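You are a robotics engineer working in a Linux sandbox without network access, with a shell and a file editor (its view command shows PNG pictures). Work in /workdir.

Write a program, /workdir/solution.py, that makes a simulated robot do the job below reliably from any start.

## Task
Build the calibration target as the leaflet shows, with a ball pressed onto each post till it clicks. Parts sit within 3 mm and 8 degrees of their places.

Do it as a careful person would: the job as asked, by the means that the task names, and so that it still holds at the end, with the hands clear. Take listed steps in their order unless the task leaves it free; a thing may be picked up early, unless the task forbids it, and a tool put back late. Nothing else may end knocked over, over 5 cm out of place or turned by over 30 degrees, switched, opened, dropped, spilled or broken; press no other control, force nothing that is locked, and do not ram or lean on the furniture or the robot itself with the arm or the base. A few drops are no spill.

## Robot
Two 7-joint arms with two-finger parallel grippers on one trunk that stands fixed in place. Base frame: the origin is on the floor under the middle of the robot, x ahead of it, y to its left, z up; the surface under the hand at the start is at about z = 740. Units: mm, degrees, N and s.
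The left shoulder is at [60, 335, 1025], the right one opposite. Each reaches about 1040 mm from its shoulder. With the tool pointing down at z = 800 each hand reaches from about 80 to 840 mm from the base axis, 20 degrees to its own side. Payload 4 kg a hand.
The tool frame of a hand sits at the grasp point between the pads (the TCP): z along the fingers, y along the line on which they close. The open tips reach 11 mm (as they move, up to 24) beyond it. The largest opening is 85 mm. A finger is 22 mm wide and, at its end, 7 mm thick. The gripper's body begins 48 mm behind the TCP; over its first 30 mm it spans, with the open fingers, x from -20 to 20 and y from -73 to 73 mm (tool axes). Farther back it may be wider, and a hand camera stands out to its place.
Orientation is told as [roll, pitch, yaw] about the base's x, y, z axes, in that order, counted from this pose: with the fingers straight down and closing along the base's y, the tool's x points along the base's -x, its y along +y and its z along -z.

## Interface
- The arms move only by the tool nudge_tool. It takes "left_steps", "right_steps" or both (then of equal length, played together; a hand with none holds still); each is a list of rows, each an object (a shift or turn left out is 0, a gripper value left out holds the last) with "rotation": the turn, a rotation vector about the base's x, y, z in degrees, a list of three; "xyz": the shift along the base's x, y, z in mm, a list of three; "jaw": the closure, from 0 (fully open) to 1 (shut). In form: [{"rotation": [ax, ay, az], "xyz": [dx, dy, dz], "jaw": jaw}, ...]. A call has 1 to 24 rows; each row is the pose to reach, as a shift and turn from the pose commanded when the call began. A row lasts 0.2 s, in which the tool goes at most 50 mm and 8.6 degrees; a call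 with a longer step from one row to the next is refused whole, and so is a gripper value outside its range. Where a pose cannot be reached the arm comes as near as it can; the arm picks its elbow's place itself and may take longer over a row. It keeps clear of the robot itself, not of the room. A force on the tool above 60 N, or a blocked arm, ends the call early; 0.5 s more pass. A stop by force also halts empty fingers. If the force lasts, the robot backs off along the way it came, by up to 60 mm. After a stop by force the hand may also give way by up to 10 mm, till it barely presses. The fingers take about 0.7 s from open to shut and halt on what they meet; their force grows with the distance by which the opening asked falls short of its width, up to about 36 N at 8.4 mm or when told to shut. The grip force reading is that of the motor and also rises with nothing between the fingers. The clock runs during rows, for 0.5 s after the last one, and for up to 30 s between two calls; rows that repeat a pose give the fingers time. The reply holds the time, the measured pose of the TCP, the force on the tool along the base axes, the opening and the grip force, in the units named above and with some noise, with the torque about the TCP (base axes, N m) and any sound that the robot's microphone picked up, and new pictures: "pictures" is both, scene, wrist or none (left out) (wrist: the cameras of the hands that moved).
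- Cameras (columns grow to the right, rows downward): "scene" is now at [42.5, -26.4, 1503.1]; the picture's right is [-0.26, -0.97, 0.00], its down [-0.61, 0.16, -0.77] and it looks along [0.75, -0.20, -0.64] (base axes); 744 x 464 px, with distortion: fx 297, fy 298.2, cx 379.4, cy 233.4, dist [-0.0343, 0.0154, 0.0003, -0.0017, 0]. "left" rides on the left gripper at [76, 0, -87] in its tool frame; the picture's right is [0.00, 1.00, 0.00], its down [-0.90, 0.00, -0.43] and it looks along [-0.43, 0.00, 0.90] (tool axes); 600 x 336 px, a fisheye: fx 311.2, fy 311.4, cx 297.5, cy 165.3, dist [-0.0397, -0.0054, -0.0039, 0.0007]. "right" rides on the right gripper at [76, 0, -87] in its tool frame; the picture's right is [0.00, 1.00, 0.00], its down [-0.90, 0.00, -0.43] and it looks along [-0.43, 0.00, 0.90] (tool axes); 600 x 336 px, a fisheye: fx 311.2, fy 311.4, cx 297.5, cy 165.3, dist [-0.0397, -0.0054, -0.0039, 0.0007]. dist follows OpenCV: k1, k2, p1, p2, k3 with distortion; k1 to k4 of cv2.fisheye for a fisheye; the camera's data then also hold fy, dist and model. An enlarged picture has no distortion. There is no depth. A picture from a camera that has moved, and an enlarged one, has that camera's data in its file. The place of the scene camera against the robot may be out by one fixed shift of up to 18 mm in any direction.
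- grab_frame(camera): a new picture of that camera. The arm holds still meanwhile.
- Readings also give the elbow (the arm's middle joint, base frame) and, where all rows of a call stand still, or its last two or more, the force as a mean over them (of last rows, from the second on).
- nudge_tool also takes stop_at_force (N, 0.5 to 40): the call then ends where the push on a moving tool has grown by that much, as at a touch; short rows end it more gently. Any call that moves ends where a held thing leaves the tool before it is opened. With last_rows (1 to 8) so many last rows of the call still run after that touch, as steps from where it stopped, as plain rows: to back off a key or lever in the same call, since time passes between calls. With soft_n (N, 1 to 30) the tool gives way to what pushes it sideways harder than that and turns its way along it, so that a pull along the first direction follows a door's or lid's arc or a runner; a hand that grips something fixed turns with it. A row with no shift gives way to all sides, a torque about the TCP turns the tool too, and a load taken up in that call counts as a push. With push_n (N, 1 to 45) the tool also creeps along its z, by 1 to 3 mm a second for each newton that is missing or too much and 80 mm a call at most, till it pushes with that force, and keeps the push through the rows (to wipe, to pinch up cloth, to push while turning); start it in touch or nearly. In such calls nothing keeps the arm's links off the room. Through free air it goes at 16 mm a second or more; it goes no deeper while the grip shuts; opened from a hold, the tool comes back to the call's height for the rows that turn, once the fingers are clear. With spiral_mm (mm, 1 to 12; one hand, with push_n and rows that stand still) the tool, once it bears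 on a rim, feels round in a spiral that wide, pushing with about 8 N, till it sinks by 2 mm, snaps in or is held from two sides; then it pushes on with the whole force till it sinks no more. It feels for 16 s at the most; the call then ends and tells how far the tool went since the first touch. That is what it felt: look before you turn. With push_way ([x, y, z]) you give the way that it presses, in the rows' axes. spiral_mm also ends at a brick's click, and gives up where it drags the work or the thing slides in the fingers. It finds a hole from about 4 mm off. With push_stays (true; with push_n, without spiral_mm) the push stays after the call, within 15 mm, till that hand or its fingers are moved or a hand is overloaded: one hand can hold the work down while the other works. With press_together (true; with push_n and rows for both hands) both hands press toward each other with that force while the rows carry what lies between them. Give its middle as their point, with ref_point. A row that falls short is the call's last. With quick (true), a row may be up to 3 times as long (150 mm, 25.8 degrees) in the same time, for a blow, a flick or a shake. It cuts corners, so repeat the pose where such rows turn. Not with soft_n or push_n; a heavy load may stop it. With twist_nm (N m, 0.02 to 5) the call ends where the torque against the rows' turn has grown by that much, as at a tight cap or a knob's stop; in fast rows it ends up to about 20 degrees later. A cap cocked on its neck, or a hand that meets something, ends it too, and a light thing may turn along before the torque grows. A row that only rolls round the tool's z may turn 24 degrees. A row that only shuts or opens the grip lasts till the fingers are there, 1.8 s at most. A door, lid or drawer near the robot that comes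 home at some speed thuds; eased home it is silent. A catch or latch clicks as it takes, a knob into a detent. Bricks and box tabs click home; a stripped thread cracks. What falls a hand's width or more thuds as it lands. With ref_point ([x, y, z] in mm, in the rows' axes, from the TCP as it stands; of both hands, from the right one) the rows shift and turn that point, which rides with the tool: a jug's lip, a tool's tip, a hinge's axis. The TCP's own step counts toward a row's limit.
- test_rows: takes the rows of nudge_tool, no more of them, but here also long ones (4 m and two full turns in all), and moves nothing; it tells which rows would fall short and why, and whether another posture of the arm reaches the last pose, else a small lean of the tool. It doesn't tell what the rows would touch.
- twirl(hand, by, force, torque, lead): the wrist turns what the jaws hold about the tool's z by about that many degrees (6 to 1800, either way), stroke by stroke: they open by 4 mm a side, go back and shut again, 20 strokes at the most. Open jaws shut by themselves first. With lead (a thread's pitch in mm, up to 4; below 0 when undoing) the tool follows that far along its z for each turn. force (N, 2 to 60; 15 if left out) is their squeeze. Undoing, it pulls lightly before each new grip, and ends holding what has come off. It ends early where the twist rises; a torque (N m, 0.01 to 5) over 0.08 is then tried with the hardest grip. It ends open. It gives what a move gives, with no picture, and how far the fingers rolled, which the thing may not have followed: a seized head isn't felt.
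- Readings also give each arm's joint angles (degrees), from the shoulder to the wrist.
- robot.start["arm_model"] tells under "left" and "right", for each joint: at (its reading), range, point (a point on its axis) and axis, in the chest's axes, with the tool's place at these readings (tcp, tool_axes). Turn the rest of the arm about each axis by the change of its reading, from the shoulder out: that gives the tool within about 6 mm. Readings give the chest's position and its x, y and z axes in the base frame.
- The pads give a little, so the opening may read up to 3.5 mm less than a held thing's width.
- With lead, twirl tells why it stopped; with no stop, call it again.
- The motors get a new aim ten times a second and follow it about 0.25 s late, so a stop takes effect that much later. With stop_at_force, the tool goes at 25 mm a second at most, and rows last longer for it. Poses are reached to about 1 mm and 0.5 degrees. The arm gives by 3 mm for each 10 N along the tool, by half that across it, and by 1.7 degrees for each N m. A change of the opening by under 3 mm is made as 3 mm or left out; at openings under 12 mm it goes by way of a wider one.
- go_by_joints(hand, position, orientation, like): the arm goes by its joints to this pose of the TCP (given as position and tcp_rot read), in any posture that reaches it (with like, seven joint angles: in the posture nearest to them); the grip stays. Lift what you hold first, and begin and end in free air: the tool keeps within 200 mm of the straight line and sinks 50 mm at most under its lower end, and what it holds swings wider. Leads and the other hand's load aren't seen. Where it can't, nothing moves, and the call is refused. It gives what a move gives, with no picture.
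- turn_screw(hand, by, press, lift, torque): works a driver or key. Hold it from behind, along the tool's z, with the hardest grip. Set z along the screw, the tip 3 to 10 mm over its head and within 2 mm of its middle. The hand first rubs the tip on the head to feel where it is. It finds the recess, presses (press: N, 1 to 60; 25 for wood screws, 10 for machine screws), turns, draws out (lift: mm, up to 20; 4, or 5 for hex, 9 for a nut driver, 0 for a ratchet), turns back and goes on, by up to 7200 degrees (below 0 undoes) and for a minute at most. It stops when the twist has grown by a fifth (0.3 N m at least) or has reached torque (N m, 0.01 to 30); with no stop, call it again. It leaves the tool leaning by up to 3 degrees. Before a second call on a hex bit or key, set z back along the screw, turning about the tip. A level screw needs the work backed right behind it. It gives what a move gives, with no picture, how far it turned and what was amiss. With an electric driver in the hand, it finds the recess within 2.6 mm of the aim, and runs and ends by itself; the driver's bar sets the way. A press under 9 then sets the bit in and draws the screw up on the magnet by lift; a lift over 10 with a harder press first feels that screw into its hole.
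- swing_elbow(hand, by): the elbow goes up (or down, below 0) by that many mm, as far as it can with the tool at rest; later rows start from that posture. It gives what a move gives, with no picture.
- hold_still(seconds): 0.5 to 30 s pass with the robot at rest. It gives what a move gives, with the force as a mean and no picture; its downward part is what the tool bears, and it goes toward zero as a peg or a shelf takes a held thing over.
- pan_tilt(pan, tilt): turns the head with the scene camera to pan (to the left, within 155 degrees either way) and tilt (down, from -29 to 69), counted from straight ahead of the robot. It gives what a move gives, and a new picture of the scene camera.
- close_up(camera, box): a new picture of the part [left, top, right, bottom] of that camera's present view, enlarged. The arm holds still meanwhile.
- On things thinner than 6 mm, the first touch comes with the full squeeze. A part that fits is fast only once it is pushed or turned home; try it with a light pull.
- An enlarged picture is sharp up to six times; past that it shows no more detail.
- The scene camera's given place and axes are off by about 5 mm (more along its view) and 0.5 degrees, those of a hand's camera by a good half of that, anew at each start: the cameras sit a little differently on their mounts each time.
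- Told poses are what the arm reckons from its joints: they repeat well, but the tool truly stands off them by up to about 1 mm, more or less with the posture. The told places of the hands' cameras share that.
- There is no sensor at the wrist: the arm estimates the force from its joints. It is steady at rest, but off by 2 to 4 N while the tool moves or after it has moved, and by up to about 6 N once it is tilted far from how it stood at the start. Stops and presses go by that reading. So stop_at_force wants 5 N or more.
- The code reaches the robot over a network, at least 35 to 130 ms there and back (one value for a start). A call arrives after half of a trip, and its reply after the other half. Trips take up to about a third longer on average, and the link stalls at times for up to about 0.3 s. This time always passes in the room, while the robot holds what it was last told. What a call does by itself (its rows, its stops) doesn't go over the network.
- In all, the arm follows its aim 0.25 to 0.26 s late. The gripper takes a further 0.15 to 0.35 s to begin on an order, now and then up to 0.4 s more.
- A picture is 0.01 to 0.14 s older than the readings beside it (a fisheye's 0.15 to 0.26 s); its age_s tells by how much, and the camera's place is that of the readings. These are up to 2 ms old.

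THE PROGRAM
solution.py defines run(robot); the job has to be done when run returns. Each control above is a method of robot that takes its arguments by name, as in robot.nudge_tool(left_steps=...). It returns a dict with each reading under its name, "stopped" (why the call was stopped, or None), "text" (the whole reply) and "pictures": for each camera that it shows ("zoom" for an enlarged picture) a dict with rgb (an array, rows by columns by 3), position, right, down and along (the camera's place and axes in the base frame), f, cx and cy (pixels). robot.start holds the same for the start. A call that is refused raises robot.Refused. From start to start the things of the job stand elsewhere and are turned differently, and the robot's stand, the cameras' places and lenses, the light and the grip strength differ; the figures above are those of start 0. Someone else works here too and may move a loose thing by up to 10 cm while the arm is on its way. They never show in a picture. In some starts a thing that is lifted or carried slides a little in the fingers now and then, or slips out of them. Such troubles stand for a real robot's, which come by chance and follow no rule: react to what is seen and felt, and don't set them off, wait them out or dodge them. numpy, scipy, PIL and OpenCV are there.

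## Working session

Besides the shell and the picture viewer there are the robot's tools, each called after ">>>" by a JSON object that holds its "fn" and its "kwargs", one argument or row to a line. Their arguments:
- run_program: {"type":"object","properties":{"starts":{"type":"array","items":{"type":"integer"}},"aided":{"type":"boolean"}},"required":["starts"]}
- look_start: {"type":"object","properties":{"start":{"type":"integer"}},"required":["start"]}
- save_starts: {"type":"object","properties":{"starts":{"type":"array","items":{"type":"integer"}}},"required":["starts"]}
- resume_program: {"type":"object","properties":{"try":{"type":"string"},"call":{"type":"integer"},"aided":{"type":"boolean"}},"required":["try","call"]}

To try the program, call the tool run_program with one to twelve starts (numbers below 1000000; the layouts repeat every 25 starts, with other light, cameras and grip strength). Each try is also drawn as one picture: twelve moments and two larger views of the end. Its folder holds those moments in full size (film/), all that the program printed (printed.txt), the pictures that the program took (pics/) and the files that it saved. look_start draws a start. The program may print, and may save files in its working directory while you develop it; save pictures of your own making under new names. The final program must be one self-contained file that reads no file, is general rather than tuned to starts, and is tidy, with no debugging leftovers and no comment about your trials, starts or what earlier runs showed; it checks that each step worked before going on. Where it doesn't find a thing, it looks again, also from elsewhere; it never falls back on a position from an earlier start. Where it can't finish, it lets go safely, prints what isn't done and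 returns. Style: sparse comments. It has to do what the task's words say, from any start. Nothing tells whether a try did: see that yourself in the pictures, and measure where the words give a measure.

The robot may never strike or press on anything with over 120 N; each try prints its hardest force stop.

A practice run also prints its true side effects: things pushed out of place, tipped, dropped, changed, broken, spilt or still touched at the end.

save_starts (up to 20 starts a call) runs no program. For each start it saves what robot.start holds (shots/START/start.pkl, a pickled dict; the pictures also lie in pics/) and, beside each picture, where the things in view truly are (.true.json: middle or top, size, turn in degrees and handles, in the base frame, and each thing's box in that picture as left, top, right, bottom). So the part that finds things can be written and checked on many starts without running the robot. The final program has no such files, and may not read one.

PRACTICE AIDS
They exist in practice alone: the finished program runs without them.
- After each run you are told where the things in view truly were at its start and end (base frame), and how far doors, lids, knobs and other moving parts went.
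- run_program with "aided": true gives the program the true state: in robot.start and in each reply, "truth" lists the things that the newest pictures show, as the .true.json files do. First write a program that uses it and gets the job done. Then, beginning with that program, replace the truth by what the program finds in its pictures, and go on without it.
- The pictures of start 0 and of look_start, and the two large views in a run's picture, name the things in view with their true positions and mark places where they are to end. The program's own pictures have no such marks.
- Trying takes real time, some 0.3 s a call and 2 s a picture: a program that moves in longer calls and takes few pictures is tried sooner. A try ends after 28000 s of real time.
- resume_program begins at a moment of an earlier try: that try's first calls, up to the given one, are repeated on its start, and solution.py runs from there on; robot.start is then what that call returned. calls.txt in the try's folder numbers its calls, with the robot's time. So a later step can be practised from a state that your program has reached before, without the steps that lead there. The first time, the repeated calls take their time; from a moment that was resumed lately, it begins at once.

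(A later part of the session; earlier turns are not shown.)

```bash
cd /workdir && ls && wc -l src/* && cat mk.sh && cat src/10_base.py src/20_shapes.py
```

```text
V.pkl
an1.py
an10.py
an2.py
an3.py
an4.py
an5.py
an6.py
an7.py
an8.py
an9.py
balls.pkl
c.py
dbg.py
dev_last.py
ed.py
mk.sh
mont.py
o1.txt
o2.txt
p1.py
p2.py
pics
runs
s9.pkl
shots
slips.py
solution.py
src
src_v0
start0
summ.py
t1.py
t2.py
t3.py
t4.py
t5.py
t6.py
t7.py
t8.py
x1.py
   121 src/10_base.py
   178 src/20_shapes.py
   224 src/30_vision.py
   278 src/40_arm.py
   337 src/50_plan.py
   335 src/60_survey.py
   266 src/70_bench.py
   288 src/80_job.py
    32 src/devlog.py
    22 src/e1.py
    23 src/e2.py
    50 src/e3.py
    39 src/e4.py
    17 src/e5.py
    44 src/x0.py
    25 src/xlib.py
  2279 total
#!/bin/bash
cd /workdir
if [ "$1" = final ]; then cat src/[1-8]*.py > solution.py; else f=""; for a in "$@"; do f="$f src/$a.py"; done; cat src/[1-8]*.py $f src/devlog.py > solution.py; fi
python3 -c "import runpy;runpy.run_path('solution.py')" && date
"""Builds the calibration target: tile, four posts, then a ball pressed onto each post."""
import collections
import functools
import itertools

import cv2
import numpy as np
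from scipy.spatial import ConvexHull
from scipy.spatial.transform import Rotation

# ---------------------------------------------------------------- geometry

X, Y, Z = np.eye(3)
DOWN = np.diag([-1.0, 1.0, -1.0])
HANDS = ("left", "right")


class Trouble(Exception):
    """A step did not work."""


class Lost(Trouble):
    """A part was not found anywhere."""


def unit(v):
    return v / (np.linalg.norm(v, axis=-1, keepdims=True) + 1e-12)


def turn(vector):
    return Rotation.from_rotvec(np.array(vector, float), degrees=True).as_matrix()


def turn_of(R):
    return Rotation.from_matrix(R).as_rotvec(degrees=True)


def angle(a, b):
    return np.degrees(np.arccos(np.clip(np.sum(unit(a) * unit(b), -1), -1, 1)))


def swing(a, b):
    """The shortest rotation that takes direction a to b."""
    axis = np.cross(a, b)
    return turn(unit(axis if np.linalg.norm(axis) > 1e-9 else np.cross(a, [0.6, 0.8, 0])) * angle(a, b))


def wrap(degrees, period=360.0):
    return (degrees + period / 2) % period - period / 2


def pose(p=(0, 0, 0), R=None):
    p, R = np.asarray(p, float), np.eye(3) if R is None else R
    T = np.zeros(np.broadcast_shapes(p.shape[:-1], R.shape[:-2]) + (4, 4))
    T[..., :3, :3], T[..., :3, 3], T[..., 3, 3] = R, p, 1
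    return T


def inv(T):
    return np.linalg.inv(T)


def place(T, points):
    return np.asarray(points) @ np.swapaxes(T[..., :3, :3], -1, -2) + (T[..., None, :3, 3] if T.ndim > 2 else T[:3, 3])


def shifted(T, d):
    return pose(T[..., :3, 3] + d, T[..., :3, :3])


def heading(T):
    return np.degrees(np.arctan2(T[1, 0], T[0, 0]))


def tilt(T):
    return angle(T[..., :3, 2], Z)


def twist(A, B):
    """The angle of the turn between two poses."""
    return np.degrees(np.arccos(np.clip((np.sum(A[..., :3, :3] * B[..., :3, :3], (-1, -2)) - 1) / 2, -1, 1)))


def turned(T, angles):
    return [T @ pose(R=turn(Z * a)) for a in angles]


def leaning(tilts, step):
    """Upright, and tipped by these angles in all directions about a level y axis."""
    return [np.eye(3)] + [turn(Z * way) @ turn(Y * t) for t in tilts for way in range(0, 360, step)]


def ngon(n, inradius, first=0.0):
    a = np.radians(first + 360.0 * np.arange(n) / n)
    return inradius / np.cos(np.pi / n) * np.c_[np.cos(a), np.sin(a)]


def disc(radius, n=24):
    return ngon(n, radius * (1 + np.cos(np.pi / n)) / 2)


def rectangle(length, width):
    return np.array([[1, 1], [-1, 1], [-1, -1], [1, -1]]) * [length / 2, width / 2]


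def grown(outline, by):
    """A convex, anticlockwise outline with its sides moved outward."""
    along = unit(np.roll(outline, -1, 0) - outline)
    a = np.c_[along[:, 1], -along[:, 0]]
    b = np.roll(a, 1, 0)
    return outline + by * (a + b) / (1 + np.sum(a * b, 1))[:, None]


def at_height(outline, z):
    return np.c_[outline, np.full(len(outline), z)]


def corners(low, high):
    return np.array([[x, y, z] for x in (low[0], high[0]) for y in (low[1], high[1]) for z in (low[2], high[2])], float)


# ---------------------------------------------------------------- shapes of the things

TABLE, WOOD = 740.0, np.array([156.0, 135, 104])
PLATE_SIZE, PLATE_HEIGHT = (176.0, 120.0), 22.0
SOCKET_DEPTH, POCKET_DEPTH = 12.0, 6.0
FOOT_HEIGHT, SHAFT_RADIUS, PIN_RADIUS, PIN_LENGTH = 15.0, 7.0, 3.0, 8.0
TILE_OUTLINE = np.array([[22.0, 22], [-22, 22], [-22, -10], [-10, -22], [22, -22]])
TILE_HEIGHT, SQUARE = 18.0, 9.0
BLACK_SQUARES = SQUARE * (np.array([[1, 3], [3, 3], [0, 2], [2, 2], [1, 1], [3, 1], [2, 0]]) - 1.5)
BALL_RADIUS, BALL_FLAT, BALL_HOLE = 14.0, 12.0, 3.2
BOARD_SIZE, BOARD_HEIGHT = 220.0, 9.0
RIM = 1.0
BOARDS = ("post board", "ball board")
# Length, outline of the foot, its symmetry in degrees and the socket's place on the plate.
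POSTS = {
    "blue": (90.0, disc(10.0), 15.0, (62.0, 36.0)),
    "green": (74.0, ngon(3, 7.0), 120.0, (-62.0, 36.0)),
    "yellow": (58.0, ngon(6, 9.24), 60.0, (62.0, -36.0)),
    "red": (42.0, ngon(4, 8.0, 45), 90.0, (-62.0, -36.0)),
}


def strokes(starts, ends, spacing):
    """Points along line segments, with the index of their segment."""
    counts = np.maximum(1, np.round(np.linalg.norm(ends - starts, axis=1) / spacing)).astype(int)
    index = np.repeat(np.arange(len(starts)), counts)
    share = np.concatenate([(np.arange(n) + 0.5) / n for n in counts])
    return starts[index] + share[:, None] * (ends - starts)[index], index


class Solid:
    """A convex body."""

    def __init__(self, points, spacing=None):
        hull = ConvexHull(points)
        self.points, self.middle = points, points.mean(0)
        self.planes = np.unique(hull.equations.round(6), axis=0)
        if spacing:
            normal = hull.equations[:, :3]
            rows = [(*np.delete(hull.simplices[i], k), i, j) for i, near in enumerate(hull.neighbors)
                    for k, j in enumerate(near) if i < j and normal[i] @ normal[j] < 0.9999]
            a, b, i, j = np.array(rows).T
            self.samples, k = strokes(points[a], points[b], spacing)
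            self.along = unit(points[b] - points[a])[k]
            self.faces = np.stack([normal[i][k], normal[j][k]])

    def crossed(self, eye, points):
        """Where the rays from eye (0) through the points (1) enter the body; inf if they miss."""
        slope = (points - eye) @ self.planes[:, :3].T
        t = -(self.planes[:, :3] @ eye + self.planes[:, 3]) / np.where(np.abs(slope) < 1e-9, 1e-9, slope)
        enter = np.where(slope < -1e-9, t, 0).max(1)
        return np.where(enter < np.where(slope < -1e-9, np.inf, t).min(1), enter, np.inf)


def prism(outline, low, high, spacing=None, bevel_low=0.0, bevel_high=0.0):
    rings = [at_height(outline, low + bevel_low), at_height(outline, high - bevel_high)]
    rings += [at_height(grown(outline, -b), z) for b, z in ((bevel_low, low), (bevel_high, high)) if b]
    return Solid(np.vstack(rings), spacing)


# Kinds of edge: any step in colour, the outline of a coloured body, the first step beyond a plain face, dark to light.
PLAIN, COLOURED, FACE, DARK = range(4)


def drawn(outline, z, spacing, kind, hole=False):
    """Edge samples round a level outline: points, tangents, ways outward and kinds."""
    ring = at_height(outline, z)
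    points, k = strokes(ring, np.roll(ring, -1, 0), spacing)
    along = unit(np.roll(ring, -1, 0) - ring)[k]
    return points, along, np.cross(along, Z) * (-1 if hole else 1), np.full(len(points), kind)


def joined(parts):
    return tuple(np.concatenate(column) for column in zip(*parts))


class Shape:
    """A thing made of convex solids, with lines on its top face."""

    def __init__(self, name, solids, cover, lines=None, coloured=0, middle=None):
        self.name, self.solids, self.cover, self.lines, self.coloured = name, solids, cover, lines, coloured
        self.points = np.vstack([s.points for s in cover])
        self.body = np.vstack([s.points for s in solids or cover])
        self.middle = (self.points.min(0) + self.points.max(0)) / 2 if middle is None else middle

    def edges(self, eye):
        found = [self.lines] if self.lines and eye[2] > self.lines[0][0, 2] else []
        for n, solid in enumerate(self.solids):
            facing = np.sum(solid.faces * (eye - solid.samples), -1) > 0
            outline = facing[0] != facing[1]
            keep = outline | (facing.all(0) & (np.sum(solid.faces[0] * solid.faces[1], -1) < 0.8))
            points, along, outline = solid.samples[keep], solid.along[keep], outline[keep]
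            seen = np.ones(len(points), bool)
            for m, other in enumerate(self.solids):
                if m != n:
                    t = other.crossed(eye, points)
                    seen &= t > 1 - 1e-4
                    outline &= np.isinf(t) | (m >= self.coloured)
            kind = np.where(outline & (n < self.coloured), COLOURED, PLAIN)
            found.append((points[seen], along[seen], unit(points - solid.middle)[seen], kind[seen]))
        return joined(found)


class BallShape(Shape):
    """Its origin is the sphere's centre; the flat and the hole face along -z."""

    def __init__(self):
        levels = np.linspace(-BALL_FLAT, BALL_RADIUS - 0.3, 7)
        skin = np.vstack([at_height(ngon(10, np.sqrt(BALL_RADIUS ** 2 - z * z)), z) for z in levels])
        super().__init__("ball", [], [Solid(skin)], middle=np.zeros(3))

    def edges(self, eye):
        radius = BALL_RADIUS - 0.04
        near = radius / np.linalg.norm(eye)
        out = unit(at_height(disc(1, 90), 0)) @ swing(Z, eye).T
        points = radius * (near * unit(eye) + np.sqrt(1 - near ** 2) * out)
        keep = points[:, 2] > -BALL_FLAT
        return points[keep], np.cross(out, unit(eye))[keep], out[keep], np.full(keep.sum(), PLAIN)


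def post_shape(name):
    length, foot = POSTS[name][:2]
    top = length - PIN_LENGTH
    solids = [prism(foot, 0, FOOT_HEIGHT, 0.8, bevel_low=0.7),
              prism(disc(SHAFT_RADIUS), FOOT_HEIGHT, top, 1.5, bevel_high=1.0),
              prism(disc(PIN_RADIUS, 16), top, length, 1.0, bevel_high=1.0)]
    cover = [prism(grown(foot if len(foot) < 8 else ngon(10, 10.0), 0.4), 0, FOOT_HEIGHT + 0.4),
             prism(ngon(10, SHAFT_RADIUS + 0.3), FOOT_HEIGHT, top + 0.4), prism(ngon(8, PIN_RADIUS + 0.3), top, length + 0.4)]
    return Shape(name, solids, cover, coloured=2, middle=Z * length / 2)


def tile_shape():
    squares = [drawn(rectangle(SQUARE, SQUARE) + c, TILE_HEIGHT, 2.25, DARK) for c in BLACK_SQUARES]
    return Shape("tile", [prism(TILE_OUTLINE, 0, TILE_HEIGHT, 3.0)],
                 [prism(grown(TILE_OUTLINE, 0.4), 0, TILE_HEIGHT + 0.4)], joined(squares))


def plate_shape():
    """Its origin is the middle of its top face."""
    lines = [drawn(grown(rectangle(*PLATE_SIZE), -0.8), 0, 4.0, FACE), drawn(grown(TILE_OUTLINE, RIM), 0, 2.5, FACE, True)]
    lines += [drawn(grown(foot, RIM) + socket, 0, 1.5, FACE, True) for _, foot, _, socket in POSTS.values()]
    return Shape("plate", [], [prism(rectangle(*PLATE_SIZE), -PLATE_HEIGHT, 0)], joined(lines))


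def board_shape(name, radii, height, spots):
    """A board with a label, and with rings or pegs on it."""
    slab = prism(rectangle(BOARD_SIZE, BOARD_SIZE), 0, BOARD_HEIGHT, 8.0)
    lines = [drawn(rectangle(92, 10) - [0, 101], BOARD_HEIGHT, 5.0, DARK, True)]
    lines += [drawn(disc(r, 16) + spot, BOARD_HEIGHT + height, 7.0, PLAIN) for r, spot in zip(radii, spots) if r > 5]
    bumps = [prism(ngon(12, r) + spot, 0, BOARD_HEIGHT + height) for r, spot in zip(radii, spots)]
    return Shape(name, [slab], [slab] + bumps, joined(lines))


def leaflet_shape(half=210.0, back=145.0, high=266.5, stand=192.0):
    """Its origin is under the middle of its lower edge; it leans back along y, on a stand."""
    card = np.array([[-half, 0, 2], [half, 0, 2], [half, back, high], [-half, back, high]])
    points, k = strokes(card, np.roll(card, -1, 0), 8.0)
    lines = points, unit(np.roll(card, -1, 0) - card)[k], np.array([Z, -X, -Z, X])[k], np.full(len(k), DARK)
    return Shape("leaflet", [], [Solid(np.vstack([card, corners([-half, 0, 0], [half, stand, 1])]))], lines)


def pads_shape(half=42.5, tip=11.5, rounding=6.0, rubber=1.3, length=37.5, side=11.0):
    """The edges of the open finger pads that the hand's camera sees, in the tool's frame turned upward."""
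    heel, straight = tip - length, tip - rounding - 1
    x, z = np.array([side, tip]) + rounding * (unit(np.array([87.0 + tip, 76 - side])) - 1)
    edges = [([-side, half, heel + 1], [-side, half, straight], -Y), ([-4, half, tip], [4, half, tip], -Y),
             ([x, half + 0.7, z], [x, half + 7, z], Z), ([side, half + rubber, heel + 1], [side, half + rubber, straight], Y),
             ([side, half + 2, heel], [side, half + 7, heel], Z), ([-side, half + 0.3, heel], [-side, half + 3, heel], -Z)]
    a, b, out = (np.vstack([np.array(column) * [1, s, 1] @ DOWN for s in (1, -1)]) for column in zip(*edges))
    points, k = strokes(a, b, 0.6)
    return Shape("pads", [], [Solid(points)], (points, unit(b - a)[k], out[k], np.full(len(points), DARK)))


SHAPES = {s.name: s for s in [plate_shape(), tile_shape(), BallShape(), pads_shape(), *map(post_shape, POSTS),
                              board_shape("post board", (15.5, 19, 16.5, 16), 8.0, rectangle(100, 95) + [0, 2.5]),
                              board_shape("ball board", (3, 3, 3, 3), 6.0, rectangle(60, 95) + [-40, 2.5]), leaflet_shape()]}
```

```bash
cd /workdir && cat src/50_plan.py
```

```text
# ---------------------------------------------------------------- planning

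CEILING = TABLE + 130


class Thing:
    """A shape at a pose that may be off sideways by doubt (mm)."""

    def __init__(self, name, T, doubt=0.0):
        self.name, self.shape, self.T, self.doubt = name, SHAPES[name], T, doubt

    @property
    def middle(self):
        return place(self.T, self.shape.middle)

    @property
    def top(self):
        return place(self.T, self.shape.points)[:, 2].max()

    def box(self, margin):
        return place(self.T, corners(self.shape.points.min(0) - margin, self.shape.points.max(0) + margin))


class Relief:
    """A map of heights over the table."""
    CELL, CORNER, SIZE = 2.0, np.array([100.0, -850.0]), (550, 850)

    def __init__(self, things, ground=None):
        self.maps = {0: np.full(self.SIZE, TABLE, np.float32) if ground is None else ground.copy()}
        for thing in things:
            for solid in thing.shape.cover:
                self.add(solid, thing.T, thing.doubt)

    @classmethod
    def cells(cls, points):
        index = np.clip(np.round((points[..., :2] - cls.CORNER) / cls.CELL).astype(int), 0, np.array(cls.SIZE) - 1)
        return index[..., 0], index[..., 1]

    def add(self, solid, T, doubt):
        points = place(T, solid.points)
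        rows, columns = self.cells(np.array([points.min(0) - doubt - 2, points.max(0) + doubt + 2]))
        window = np.s_[rows[0]:rows[1] + 1, columns[0]:columns[1] + 1]
        xy = np.stack(np.mgrid[window], -1) * self.CELL + self.CORNER
        planes = solid.planes @ inv(T)
        under = planes[:, 2] < -1e-4
        z = -(xy @ planes[:, :2].T + planes[:, 3]) / np.where(under, planes[:, 2], np.maximum(planes[:, 2], 1e-6))
        top = z[..., ~under].min(-1)
        top = np.where(top >= z[..., under].max(-1), top, 0).astype(np.float32)
        self.maps[0][window] = np.maximum(self.maps[0][window], spread(top, doubt / self.CELL))

    def height(self, points, margin=0):
        if margin not in self.maps:
            self.maps[margin] = spread(self.maps[0], margin / self.CELL)
        return self.maps[margin][self.cells(points)]

    def rise(self, points, margin):
        """How far the points have to go up to clear all that lies within the margin beside them."""
        return (self.height(points, margin) - points[..., 2]).max(-1)

    def hand_rise(self, T, opening, margin):
        pads, rest = hand_skin(opening)
        return np.maximum(self.rise(place(T, pads), margin) + 1.6, self.rise(place(T, rest), margin + 5) + 6)


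class Grip:
    """Tool poses in a part's frame that close on it squarely, and the points of it that the pads may bear on."""

    def __init__(self, width, poses, touch, gap=GAP, cost=0.0):
        self.width, self.poses, self.touch, self.cost = width, poses, touch, cost
        self.opening = min(width + 2 * gap, FULL_OPENING)

    def hold(self, grasp):
        """How deep inside the pads' outline the part is touched, in mm."""
        q = place(inv(grasp), self.touch)
        return np.minimum(11 - np.abs(q[..., 0]), tip_depth(self.width) - q[..., 2]).max(-1)


def grasps(name, width, yaws, bite, slide=0.0):
    poses = []
    for lean in np.arange(-180, 180, 7.5):
        R = turn(Y * lean) @ DOWN
        droop = max(-bite * R[2, 2], 0) + 11 * abs(R[2, 0])
        if name == "ball":
            heights = [0.0] if abs(lean) < 70 else []
        elif name == "tile":
            heights = [POCKET_DEPTH + 2.2 + droop, 2.5 + droop] if abs(lean) <= 60 else [TILE_HEIGHT / 2]
        else:
            heights = [max(FOOT_HEIGHT + 2.5 + droop, POSTS[name][0] - (30 if abs(lean) <= 60 else 42) + slide)] if abs(lean) < 160 else []
        for height in heights:
            poses.append(pose(R=turn(yaws[:, None] * Z)) @ pose(Z * height - R[:, 2] * (tip_depth(width) - bite), R))
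    return np.concatenate(poses)


@functools.cache
def grips(name):
    """The usual way to hold a part, and those for tight spots."""
    if name == "ball":
        width, touch, yaws, bite = 2 * BALL_RADIUS, np.zeros((1, 3)), np.arange(0, 360, 7.5), 10.0
    elif name == "tile":
        touch = np.vstack([at_height(np.vstack([disc(7, 8), [0, 0]]), z) for z in (3, 9, 15)])
        width, yaws, bite = np.ptp(TILE_OUTLINE), np.arange(0, 360, 90), 4.0
    else:
        touch = np.arange(FOOT_HEIGHT + 3, POSTS[name][0] - PIN_LENGTH - 3)[:, None] * Z
        width, yaws, bite = 2 * SHAFT_RADIUS, np.r_[0:360:15, -5, 5, 175, 185], 7.0
    usual = grasps(name, width, yaws, bite)
    found = [Grip(width, usual, touch), Grip(width, usual, touch, 3.5, 4.0)]
    if name in POSTS:
        found.append(Grip(width, np.concatenate([grasps(name, width, yaws, bite, s) for s in (-22, 18)]), touch, 5.0, 4.0))
        length = POSTS[name][0]
        if length < FULL_OPENING - 8:
            ends = [pose(Z * length / 2, turn(Z * roll) @ turn(X * side)) @ pose([x, 0, bite - tip_depth(length)])
                    for roll in np.arange(0, 360, 5) for side in (90, -90) for x in (-6, -3, 0, 3, 6)]
            found.append(Grip(length, np.array(ends), Z[None] * length / 2))
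    return found


def lean_of(T):
    return angle(T[..., :3, 2], -Z)


def aloft(T, points):
    """Tool poses raised till these points of the tool's frame are all above the ceiling."""
    return shifted(T, np.maximum(CEILING - place(T, points)[..., 2].min(-1), 30)[..., None] * Z)


def strain(arm, T, lift=0.0):
    """A cost that grows near the arm's limits, at these poses and above them."""
    ease = np.minimum(arm.ease(T), arm.ease(shifted(T, np.multiply.outer(lift, Z))) + 5)
    cost = np.where(ease > 6, (np.maximum(28 - ease, 0) / 12) ** 2, np.inf)
    for failed in arm.unreached:
        cost += 8 * ((np.linalg.norm(T[..., :2, 3] - failed[:2, 3], axis=-1) < 70) & (twist(T, failed) < 30))
    return cost


def crowding(relief, T, opening):
    """A cost for the hand at these poses that grows as things come near it."""
    return sum(np.where(relief.hand_rise(T, opening, margin) > 0.5, cost, 0) for margin, cost in ((2, np.inf), (4, 2.0), (8, 0.7), (14, 0.3)))


Plan = collections.namedtuple("Plan", "cost arm grip grasp goal")


def free_grasps(part, relief, arms):
    """The grasps that can be had on a part where it lies: arm, grip, tool poses in the part's frame and their costs."""
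    frame, options = part.T, []
    if part.name == "ball":
        frame = pose(part.T[:3, 3], turn(Z * np.degrees(np.arctan2(part.T[1, 2], part.T[0, 2]))))
    elif part.name in POSTS:
        frame = turned(part.T, [np.degrees(np.arctan2(part.T[2, 1], part.T[2, 0]))])[0]
    for grip in grips(part.name):
        picks = frame @ grip.poses
        picks = picks[(np.abs(picks[:, 2, 1]) < (0.5 if part.name == "tile" else 0.14)) & (lean_of(picks) < 68)]
        picks = picks[np.max([arm.ease(picks) for arm in arms], 0) > 3]
        picks = shifted(picks, np.maximum(relief.hand_rise(picks, grip.opening, 2), 0)[:, None] * Z)
        picks = picks[grip.hold(inv(part.T) @ picks) > 2.4]
        found = inv(part.T) @ picks
        cost = crowding(relief, picks, grip.opening) + np.maximum(6.5 - grip.hold(found), 0) * 0.6 + (lean_of(picks) / 35) ** 2
        cost += grip.cost + np.where(np.abs(found[:, 2, 1]) > 0.75, 4, 0)
        if part.name in POSTS:
            cost += np.maximum(25 - angle(place(found, CAMERA_MOUNT[:3, 3][None])[:, 0] - part.shape.middle, Z), 0) / 12
        options += [(arm, grip, found, cost + strain(arm, picks, CEILING - TABLE)) for arm in arms]
    return options


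def best_plan(part, options, goals, goal_costs, relief, most_lean):
    """The cheapest way to take a part to one of the goal poses in one of these grasps, if there is one."""
    best = None
    for arm, grip, held, held_costs in options:
        worthwhile = held_costs < (best.cost if best else np.inf)
        held, held_costs = held[worthwhile], held_costs[worthwhile]
        upward = np.einsum("gk,hkj->hgj", goals[:, 2, :3], held[:, :3, :3])
        lean = np.degrees(np.arccos(np.clip(-upward[..., 2], -1, 1)))
        i, j = np.nonzero((lean <= most_lean) & (np.abs(upward[..., 1]) < 0.14))
        cost = held_costs[i] + np.broadcast_to(goal_costs, len(goals))[j] + (lean[i, j] / 25) ** 2
        order = np.argsort(cost)[:30000]
        puts = goals[j[order]] @ held[i[order]]
        cost = cost[order] + strain(arm, puts, np.maximum(CEILING - goals[j[order], 2, 3], 40))
        cost += np.abs(arm.roll(puts) - arm.roll(part.T @ held)[i[order]]) / 150
        ranked = np.argsort(cost)[:min(np.isfinite(cost).sum(), 3000)]
        for first in range(0, len(ranked), 100):
            batch = ranked[first:first + 100]
            if best and cost[batch[0]] > best.cost:
                break
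            total = cost[batch] + crowding(relief, puts[batch], min(grip.width + 2 * GAP, FULL_OPENING))
            if total.min() < (best.cost if best else np.inf):
                k = order[batch[total.argmin()]]
                best = Plan(total.min(), arm, grip, held[i[k]], goals[j[k]])
    return best


def righting_strain(part, poses, arms):
    """What it would cost to take a tipped part at these poses, leaning toward its foot."""
    foot = unit(-poses[:, :3, 2] * [1, 1, 0])
    lean = np.minimum(tilt(poses) / 2, 52)[:, None]
    R = turn(np.cross(foot, Z) * lean) @ turn(np.degrees(np.arctan2(foot[:, 1], foot[:, 0]))[:, None] * Z) @ DOWN
    picks = pose(place(poses, part.shape.middle[None])[:, 0], R)
    return np.min([strain(arm, picks @ pose(R=turn(Z * flip)), CEILING - TABLE) for arm in arms for flip in (0, 180)], 0)


def resting_places(part, relief, arms):
    """Poses on free spots of the table from which a part is easier to take than now, and their costs."""
    spots = at_height(np.mgrid[380:621:30, -450:451:30].reshape(2, -1).T, TABLE)
    cost = np.linalg.norm(spots - part.middle, axis=1) / 400 + np.abs(spots[:, 0] - 450) / 150
    cost += sum(np.where(relief.height(spots, margin) > TABLE, fine, 0) for margin, fine in ((50, np.inf), (70, 1), (90, 0.5)))
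    chosen = []
    while len(chosen) < 6 and np.isfinite(cost.min()):
        chosen.append((spots[cost.argmin()], cost.min()))
        cost[np.linalg.norm(spots - chosen[-1][0], axis=1) < 110] = np.inf
    if not chosen:
        raise Trouble("there is no room on the table")
    lies = [(np.eye(3), 0.0)]
    if tilt(part.T) > 35:
        axis = unit(np.cross(part.T[:3, 2], Z))
        lies.append((part.T[:3, :3], 14.0))
        if part.name == "ball":
            lies += [(turn(axis * (tilt(part.T) - left)) @ part.T[:3, :3], fine) for left, fine in ((10, 2.0), (20, 5.0), (100, 9.0))
                     if left < tilt(part.T) - 20]
    goals, costs = [], []
    for (R, fine), (spot, spot_cost) in itertools.product(lies, chosen):
        poses = pose(R=turn(np.arange(0, 360, 15)[:, None] * Z) @ R)
        offset = place(poses, part.shape.middle[None])[:, 0] * [1, 1, 0] + Z * (part.shape.body @ R[2]).min()
        goals.append(shifted(poses, spot - offset))
        costs.append(fine + spot_cost + (2 * righting_strain(part, goals[-1], arms) if fine > 6 else np.zeros(len(poses))))
    return np.concatenate(goals), np.concatenate(costs)


ATTITUDES = np.array([R @ turn(Z * (yaw - heading(R))) @ DOWN for R in leaning((15, 30), 45) for yaw in range(0, 360, 15)])


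def fingertips_on(point, R):
    """Tool poses that put the lowest edge of the shut fingertips on a point."""
    toe = np.clip(-50 * R[..., 2, :] * [1, 1, 0], [-5, -2, 0], [5, 2, 0]) + Z * (tip_depth(0) - 6)
    return pose(point + Z * 6 - (R @ toe[..., None])[..., 0], R)


def rolls(part):
    return part.name in ("ball", "blue")


def drag_shifts(part, around, arms):
    """Free shifts of a low part along the table, those first after which it is easiest to grip."""
    body = place(part.T, skin(part.shape.cover, 5.0))
    ways = unit(at_height(disc(1, 24), 0)) @ turn(Z * np.degrees(np.arctan2(part.T[1, 2], part.T[0, 2]))).T
    if part.name == "blue":
        ways = ways[::6]
    room = cv2.distanceTransform((around.maps[0] < body[:, 2].min() + 3).astype(np.uint8), cv2.DIST_L2, 3) * Relief.CELL
    touching, found = (room[Relief.cells(body)] == 0).mean(), []
    for length in (15, 30, 50, 75, 105, 140):
        left = room[Relief.cells(body + np.linspace(0.1, 1, 10)[:, None, None, None] * length * ways[:, None])]
        clear = (left == 0).mean(-1).max(0) <= touching
        ways, left = ways[clear], np.minimum(left[-1, clear], 30).mean(-1)
        for k in np.argsort(-left)[:8]:
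            moved = Thing(part.name, shifted(part.T, length * ways[k]), 1.0)
            options = free_grasps(moved, Relief([moved], around.maps[0]), arms)
            cost = min(costs.min(initial=25) for *_, costs in options)
            found.append((cost + (30 - left[k]) / 6 + abs(moved.middle[0] - 450) / 60 + length / 60, length * ways[k]))
    return [shift for _, shift in sorted(found, key=lambda item: item[0])]


def best_drag(part, shifts, relief, arms):
    """An arm, a pose of its shut fingertips on top of the part, and their stroke for the first of these shifts that can be made."""
    pads, alone = hand_skin(0)[0], Relief([part])
    for shift in shifts:
        way, options = unit(shift), []
        rolling = rolls(part) and (part.name == "ball" or abs(way @ part.T[:3, 2]) < 0.5)
        for back in (0, 4, 8) if rolling else (0,):
            starts = pose(part.middle - back * way - ATTITUDES[:, :, 2] * tip_depth(0), ATTITUDES)
            starts = shifted(starts, alone.rise(place(starts, pads), 0)[:, None] * Z)
            trailing = np.abs(way @ ATTITUDES[:, :, :2]) @ [11, 7] * 0.8
            strokes = way * np.minimum(2 * (back + trailing) if rolling else np.inf, np.linalg.norm(shift) * (1 + rolling))[..., None]
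            strokes = np.broadcast_to(strokes, (len(starts), 3))
            poses = np.array([shifted(starts, strokes * s) for s in np.linspace(0, 1, 5)])
            cost = np.where(relief.hand_rise(poses, 0, 2).max(0) > 0, np.inf, (lean_of(starts) / 12) ** 2 - np.linalg.norm(strokes, axis=1) / 8)
            for arm in arms:
                total = cost + strain(arm, poses, CEILING - TABLE).max(0)
                options.append((total.min(), arm, starts[total.argmin()], strokes[total.argmin()]))
        best = min(options, key=lambda option: option[0])
        if np.isfinite(best[0]):
            return best[1:]
    raise Trouble(f"the {part.name} part can be neither gripped nor drawn out")


def viewpoints(arm, point, distance, sights, relief):
    """Tool poses that show a point at these angles (aside, and toward the fingers) from the tool's z: poses, lines of sight, costs."""
    rays = np.concatenate([ATTITUDES @ turn(Y * -pitch) @ turn(X * aside) @ Z for aside, pitch in sights])
    R = np.tile(ATTITUDES, (len(sights), 1, 1))
    R, rays = R[angle(rays, -Z) < 42], rays[angle(rays, -Z) < 42]
    T = pose(point - R @ CAMERA_MOUNT[:3, 3], R)
    points = np.vstack(hand_skin(FULL_OPENING))[::5]
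    away = np.maximum((CEILING + 5 - place(T, points)[..., 2].min(-1)) / -rays[:, 2], distance)
    T = shifted(T, -rays * away[:, None])
    cost = strain(arm, T) + (lean_of(T) / 25) ** 2 + (away - distance) / 100 + np.linalg.norm(T[:, :3, 3] - arm.pose[:3, 3], axis=1) / 1500
    cost += np.where(relief.rise(point - rays[:, None] * np.arange(25, 260, 4)[:, None], 4) > 0, 3, 0)
    cost[relief.rise(place(T, points), 26) > -15] = np.inf
    best = np.argsort(cost)[:np.isfinite(cost).sum()]
    return T[best], rays[best], cost[best]


def two_sides(arm, point, relief):
    """A cost, and two tool poses that show a point from well apart."""
    T, rays, cost = (found[:300] for found in viewpoints(arm, point, 200, [(-28, 14), (28, 14), (0, 8), (0, 38)], relief))
    if not len(T):
        return np.inf, T
    apart = angle(rays[:, None], rays)
    total = cost[:, None] + cost + (np.maximum(55 - apart, 0) / 10) ** 2 + twist(T[:, None], T) / 60
    return total.min(), T[list(np.unravel_index(total.argmin(), total.shape))]


def four_sides(arm, point, relief):
    """A cost, and tool poses that show a point slantwise from all round."""
    T, rays, cost = viewpoints(arm, point, 200, [(-28, 24), (28, 24), (0, 38), (0, 46)], relief)
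    if not len(T):
        return np.inf, T
    total = cost + (angle(at_height(ngon(4, 0.58, 45), -1)[:, None], rays) / 10) ** 2
    return total.min(1).sum(), T[np.unique(total.argmin(1))]


def route(arm, goal, relief, level, step):
    """Tool poses to the goal: up till hand and load are above the level, across, and down."""
    start = arm.pose
    points = np.vstack(hand_skin(round(arm.opening)) + ((place(arm.held, arm.part.shape.points),) if arm.part else ()))
    for back in (0, 70, 140, 220):
        for lift in (0, 25, 50, 75, 105, 150):
            ends = [shifted(T, Z * max(level + lift - place(T, points)[:, 2].min(), 0)) for T in (start, goal)]
            inner = [arm.drawn_in(T, back) for T in ends]
            ends = [arm.drawn_in(T, 0) for T in ends]
            poses = arm.path(start, [ends[0], inner[0], inner[1], ends[1], goal], step)
            swept = place(np.concatenate([between(a, b, step=15, step_turn=4) for a, b in zip([start, *poses], poses)]), points)
            fresh = np.minimum(*(np.linalg.norm(swept - place(T, points), axis=-1).mean(-1) for T in (start, goal)))
            sideways = np.minimum(*(np.linalg.norm((swept - place(T, points))[..., :2], axis=-1).max(-1) for T in (start, goal)))
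            low = np.where(sideways > 12, level - 12 - swept[..., 2].min(-1), 0).max()
            blocked = max(np.where(sideways > 12, relief.rise(swept, 6) + 5, 0).max(), np.where(sideways > 60, relief.rise(swept, 26) + 10, 0).max())
            if max(low, blocked) <= 0 and arm.ease(poses, roll=False).min() > -2:
                return poses
    raise Trouble(f"no free way for the {arm.name} hand")
```

```bash
cd /workdir && cat src/80_job.py
```

```text
# ---------------------------------------------------------------- the job

class Builder:
    def __init__(self, bench):
        self.bench, self.link = bench, bench.link

    def build(self):
        bench, tries = self.bench, collections.Counter()
        while True:
            seat = None
            try:
                self.free_hands()
                bench.survey()
                seat = next((seat for seat in SEATS if seat not in bench.seated), None)
                if seat is None:
                    return
                note("====", seat, tries[seat] + 1)
                self.advance(seat)
            except Trouble as trouble:
                note("TROUBLE", trouble)
                print(f"Trying again: {trouble}.")
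                tries[seat] += 4 * isinstance(trouble, Lost)
            tries[seat] += 1
            if tries[seat] >= 14:
                return

    def advance(self, seat):
        """Seats a part, or first puts it or its neighbour where it can be done."""
        bench = self.bench
        parts = bench.search(part_for(seat))
        part = min(parts, key=lambda part: self.trouble_with(part, seat))
        bench.misses.append((part.name, part.middle))
        bench.inspect(part)
        goals = bench.plate.T @ seat_poses(seat)
        if part.name != "ball" and any(sits_at(part, goal) for goal in goals):
            bench.seated[seat] = inv(bench.plate.T) @ next(goal for goal in goals if sits_at(part, goal))
            return
        low = part.name not in POSTS or tilt(part.T) > 35
        if not (low and bench.missed(part) % 4 == 0):
            plan = self.plan(part, goals, 0.0, 35) if tilt(part.T) < 35 else None
            if plan:
                self.pick(part, plan)
                return self.insert(plan.arm, seat, inv(bench.plate.T) @ plan.goal)
            for other in sorted(bench.loose, key=lambda other: np.linalg.norm(other.middle - part.middle)):
                if other is not part and self.plan_aside(part, other) and self.plan_aside(other):
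                    bench.inspect(other)
                elif other is not part:
                    continue
                plan = self.plan_aside(other)
                if plan:
                    self.pick(other, plan)
                    return self.set_down(plan.arm, plan.goal)
        if not low:
            raise Trouble(f"the {part.name} part cannot be gripped where it stands")
        around = bench.relief(part)
        self.drag(part, *best_drag(part, drag_shifts(part, around, bench.arms), around, bench.arms))

    def trouble_with(self, part, seat):
        plan = self.plan(part, self.bench.plate.T @ seat_poses(seat), 0.0, 35)
        return (plan.cost if plan else 20) + 5 * self.bench.missed(part)

    def plan(self, part, goals, costs, most_lean, *without):
        bench = self.bench
        options = free_grasps(part, bench.relief(*without), bench.arms)
        return best_plan(part, options, goals, costs, bench.relief(part, *without), most_lean)

    def plan_aside(self, part, *without):
        return self.plan(part, *resting_places(part, self.bench.relief(part), self.bench.arms), 62, *without)

    def replan(self, arm, goals, costs, most_lean):
        """The best of these goals for the part in the hand."""
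        arm.part.T = arm.pose @ arm.held
        plan = best_plan(arm.part, [(arm, arm.grip, inv(arm.held)[None], np.zeros(1))], goals, costs, self.bench.relief(), most_lean)
        if not plan:
            raise Trouble(f"the {arm.part.name} part cannot be put there in this grip")
        return plan.goal

    def follow_part(self, arm, part):
        """Checks that a part is still there, and corrects its pose."""
        T, share, count = level_fit(self.bench.look(arm, part, 12), part, 5)
        note("follow", part.name, round(share, 2), count, (T[:3, 3] - part.T[:3, 3]).round(1), round(heading(T) - heading(part.T), 1))
        if count > 40:
            if share < max(0.5 - 0.07 * self.bench.missed(part), 0.22):
                raise Trouble(f"the {part.name} part has been moved")
            part.T = T

    def lower(self, arm, goal):
        if arm.feel(goal, 10.0, 10):
            raise Trouble(f"the {arm.name} hand met something on its way down")

    def pick(self, part, plan):
        bench, arm, width = self.bench, plan.arm, plan.grip.width
        note("pick", part.name, arm.name, round(plan.cost, 1), att(part.T @ plan.grasp), att(plan.goal @ plan.grasp), "open", plan.grip.opening, "hold", plan.grip.hold(plan.grasp).round(1), "goal", show(plan.goal))
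        bench.go(arm, aloft(part.T @ plan.grasp, np.vstack(hand_skin(plan.grip.opening))))
        self.follow_part(arm, part)
        arm.set_opening(plan.grip.opening)
        arm.move(shifted(part.T @ plan.grasp, Z * (arm.pose[2, 3] - (part.T @ plan.grasp)[2, 3])))
        self.lower(arm, shifted(part.T @ plan.grasp, Z * 22))
        self.follow_part(arm, part)
        arm.move(shifted(part.T @ plan.grasp, Z * 20))
        self.lower(arm, part.T @ plan.grasp)
        arm.set_opening(width - PINCH)
        arm.settle()
        note("shut", arm.opening, arm.reading("gripper_force"), arm.reading("wrist_force"))
        if abs(arm.opening - width) > 2.2:
            arm.set_opening(max(plan.grip.opening, arm.opening + 6))
            raise Trouble(f"the fingers did not close well on the {part.name} part")
        arm.part, arm.grip, arm.held = part, plan.grip, gripped(part, inv(arm.pose) @ part.T)
        bench.loose.remove(part)
        arm.rise(20)

    def drag(self, part, arm, touch, shift):
        """Draws a part along the table under the shut fingertips."""
        note("drag", part.name, arm.name, att(touch), shift.round())
        self.bench.go(arm, aloft(touch, np.vstack(hand_skin(0))))
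        self.follow_part(arm, part)
        arm.set_opening(0)
        self.lower(arm, shifted(touch, Z * 10))
        arm.feel(shifted(touch, -Z * 5), 2.0, 5)
        note("touch", (arm.pose[:3, 3] - touch[:3, 3]).round(1), arm.reading("wrist_force"))
        arm.follow(between(arm.pose, shifted(arm.pose, shift), step=3.5), push_n=7, push_way=[0, 0, -1])
        note("dragged", (arm.pose[:3, 3] - touch[:3, 3]).round(1), arm.reading("wrist_force"))
        self.clear(arm)

    def check_grip(self, arm):
        """Measures how the part sits in the fingers."""
        arm.settle()
        part, axes = arm.part, arm.pose[:3, :3]
        part.T = arm.pose @ arm.held
        views = [self.bench.look(arm, part, 10)]
        free = 0.01 if part.name == "ball" else 1.0
        T, share, _ = fit(views, part.shape, part.T, [0.8, 0.2, 0.15, 0.1 * free, 0.4 * free, 2 * free], reaches=(1.5, 0.8, 0.5), axes=axes)
        pinch = pose(Z * (tip_depth(arm.opening) - 7))
        starts = [shifted(arm.pose @ pinch @ pose(R=turn(Y * a)) @ inv(pinch) @ arm.held, -Z * d)
                  for a in ((0,) if part.name == "ball" else (0, -8, 8)) for d in (-4, 0, 4, 8)]
        slid, slid_share, _ = best_fit(views, part.shape, starts, [4, 0.2, 4, 0.1 * free, 8 * free, 5 * free], axes=axes)
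        note("grip", part.name, round(share, 2), rel(arm, T), round(slid_share, 2), rel(arm, slid))
        part.T = slid if slid_share > share + (0.2 if part.name == "ball" else 0.07) else T
        arm.held = inv(arm.pose) @ part.T

    def carry(self, arm, goal, level):
        """Takes the held part to hang over the goal, above that level."""
        G = goal @ inv(arm.held)
        points = np.vstack([*hand_skin(round(arm.opening)), place(arm.held, arm.part.shape.points)])
        self.bench.go(arm, shifted(G, Z * max(level - place(G, points)[:, 2].min(), 25)), TABLE + 30)
        self.check_grip(arm)

    def follow_plate(self, arm):
        """Corrects the plate's pose. Tells whether it is still there."""
        plate = self.bench.plate
        T, share, count = level_fit(self.bench.look(arm, plate, 3), plate, 6, 2.0)
        note("plate", round(share, 2), count, (T[:3, 3] - plate.T[:3, 3]).round(1), round(heading(T) - heading(plate.T), 1))
        if share > 0.25:
            plate.T = T
        return share > 0.25

    def aim(self, arm, seat, sitting):
        """The held part's goal, as seen from close by."""
        bench = self.bench
        if not self.follow_plate(arm):
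            raise Trouble("the plate is not where it was")
        goal = bench.plate.T @ sitting
        if part_for(seat) == "ball":
            name = seat.split()[0]
            post = Thing(name, bench.plate.T @ bench.seated[name])
            T, share, count = fit([bench.look(arm, post, 6)], post.shape, post.T, [0.7, 0.7, 0.2, 0.1, 0.1, 2], reaches=(2, 1, 0.5))
            note("post", round(share, 2), count, (T[:3, 3] - post.T[:3, 3]).round(1))
            goal = shifted(goal, (T[:3, 3] - post.T[:3, 3]) * [1, 1, 0])
        return goal

    def insert(self, arm, seat, sitting):
        bench, name = self.bench, arm.part.name
        entry = {"tile": POCKET_DEPTH, "ball": PIN_LENGTH}.get(name, SOCKET_DEPTH)
        for _ in range(2):
            self.carry(arm, bench.plate.T @ sitting, max(thing.top for thing in [bench.plate] + bench.mounted()) + 20)
            if self.follow_plate(arm):
                break
            bench.find_plate(bench.scene())
            sitting = inv(bench.plate.T) @ self.replan(arm, bench.plate.T @ seat_poses(seat), 0.0, 40)
        else:
            raise Trouble("the plate is not to be seen")
        for _ in range(3):
            G = bench.plate.T @ sitting @ inv(arm.held)
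            arm.move(shifted(G, Z * max(arm.pose[2, 3] - G[2, 3], entry + 14)), step=12.0)
            self.lower(arm, shifted(G, Z * (entry + 14)))
            self.check_grip(arm)
            goal = self.aim(arm, seat, sitting)
            if self.push_home(arm, goal, entry):
                break
            arm.rise(entry + 14)
        else:
            raise Trouble(f"the {name} part does not go in")
        part = arm.release()
        if name == "ball" and "snap" not in self.link.heard:
            self.press_on(arm, goal)
        part.T = goal
        self.clear(arm)
        T, share, _ = fit([bench.look(arm, part, 12)], part.shape, goal, [3, 3, 0.5] + [0.01 if name == "ball" else 3] * 3, reaches=(3, 1.5, 0.8, 0.5))
        note("verify", round(share, 2), show(inv(goal) @ T))
        if share < 0.25 or not sits_at(Thing(name, T), goal):
            raise Trouble(f"the {name} part does not sit well")
        bench.seated[seat] = sitting

    def push_home(self, arm, goal, entry):
        """Lowers the held part into its seat and presses it. Tells whether it went in."""
        def stuck():
            note("   left", ((arm.pose @ arm.held)[:3, 3] - goal[:3, 3]).round(1), arm.reading("wrist_force"), self.link.heard.split())
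            return (arm.pose @ arm.held)[2, 3] - goal[2, 3] > entry / 2

        G = goal @ inv(arm.held)
        arm.move(shifted(G, Z * (entry + 5)), step=12.0)
        self.link.heard = ""
        arm.feel(shifted(G, -Z * 5), 2.0, 7)
        arm.set_opening(0)
        arm.press(11, 8)
        if stuck():
            arm.press(11, spiral_mm=3)
        if stuck():
            return False
        self.check_grip(arm)
        return not stuck()

    def press_on(self, arm, ball):
        """Presses a ball with the shut fingertips till it clicks."""
        touch = fingertips_on(ball[:3, 3] + Z * BALL_RADIUS, arm.pose[:3, :3])
        arm.rise(touch[2, 3] + 10 - arm.pose[2, 3])
        arm.set_opening(0)
        arm.move(shifted(touch, Z * 6), step=12.0)
        arm.feel(shifted(touch, -Z * 6), 3.0, 8)
        note("touch", (arm.pose[:3, 3] - touch[:3, 3]).round(1), arm.opening)
        for force in (24, 32, 42):
            if "snap" not in self.link.heard:
                arm.press(force)
                note("press_on", force, (arm.pose[:3, 3] - touch[:3, 3]).round(1), arm.reading("wrist_force"), self.link.heard.split())
        if "snap" not in self.link.heard:
            print("A ball gave no click, though it was pressed hard.")

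    def set_down(self, arm, goal):
        self.carry(arm, goal, TABLE + 45)
        G = goal @ inv(arm.held)
        arm.move(shifted(G, Z * (arm.pose[2, 3] - G[2, 3])), step=12.0)
        self.lower(arm, shifted(G, Z * 12))
        self.check_grip(arm)
        G = goal @ inv(arm.held)
        arm.move(shifted(G, Z * 8), step=12.0)
        arm.feel(shifted(G, -Z * 4), 2.0, 6)
        note("set down", (arm.pose[:3, 3] - G[:3, 3]).round(1), arm.reading("wrist_force"))
        part = arm.release()
        part.T = goal
        self.bench.loose.append(part)
        self.clear(arm)

    def clear(self, arm):
        """Lifts an empty hand straight out, and opens it."""
        lowest = place(arm.pose, np.vstack(hand_skin(round(arm.opening))))[:, 2].min()
        if lowest < CEILING:
            arm.move(arm.drawn_in(shifted(arm.pose, Z * (CEILING + 5 - lowest)), 0), step=15.0)
        arm.set_opening(FULL_OPENING)

    def free_hands(self):
        """Sets down whatever a hand still holds after a step went wrong."""
        for arm in self.bench.arms:
            try:
                if arm.part:
                    arm.rise(25)
                    self.set_down(arm, self.replan(arm, *resting_places(arm.part, self.bench.relief(), self.bench.arms), 62))
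            except Trouble as trouble:
                note("TROUBLE freeing", trouble)
                if arm.part:
                    arm.feel(shifted(arm.pose, Z * (TABLE - arm.pose[2, 3])), 5.0, 7)
                    arm.release()
            self.clear(arm)


def run(robot):
    bench = Bench(robot)
    builder = Builder(bench)
    builder.build()
    try:
        builder.free_hands()
        for arm in bench.arms:
            bench.park(arm)
    except Trouble as trouble:
        print(f"Stopped: {trouble}.")
    missing = [seat for seat in SEATS if seat not in bench.seated]
    print("Not done: " + ", ".join(missing) + "." if missing else "The calibration target is built.")
```

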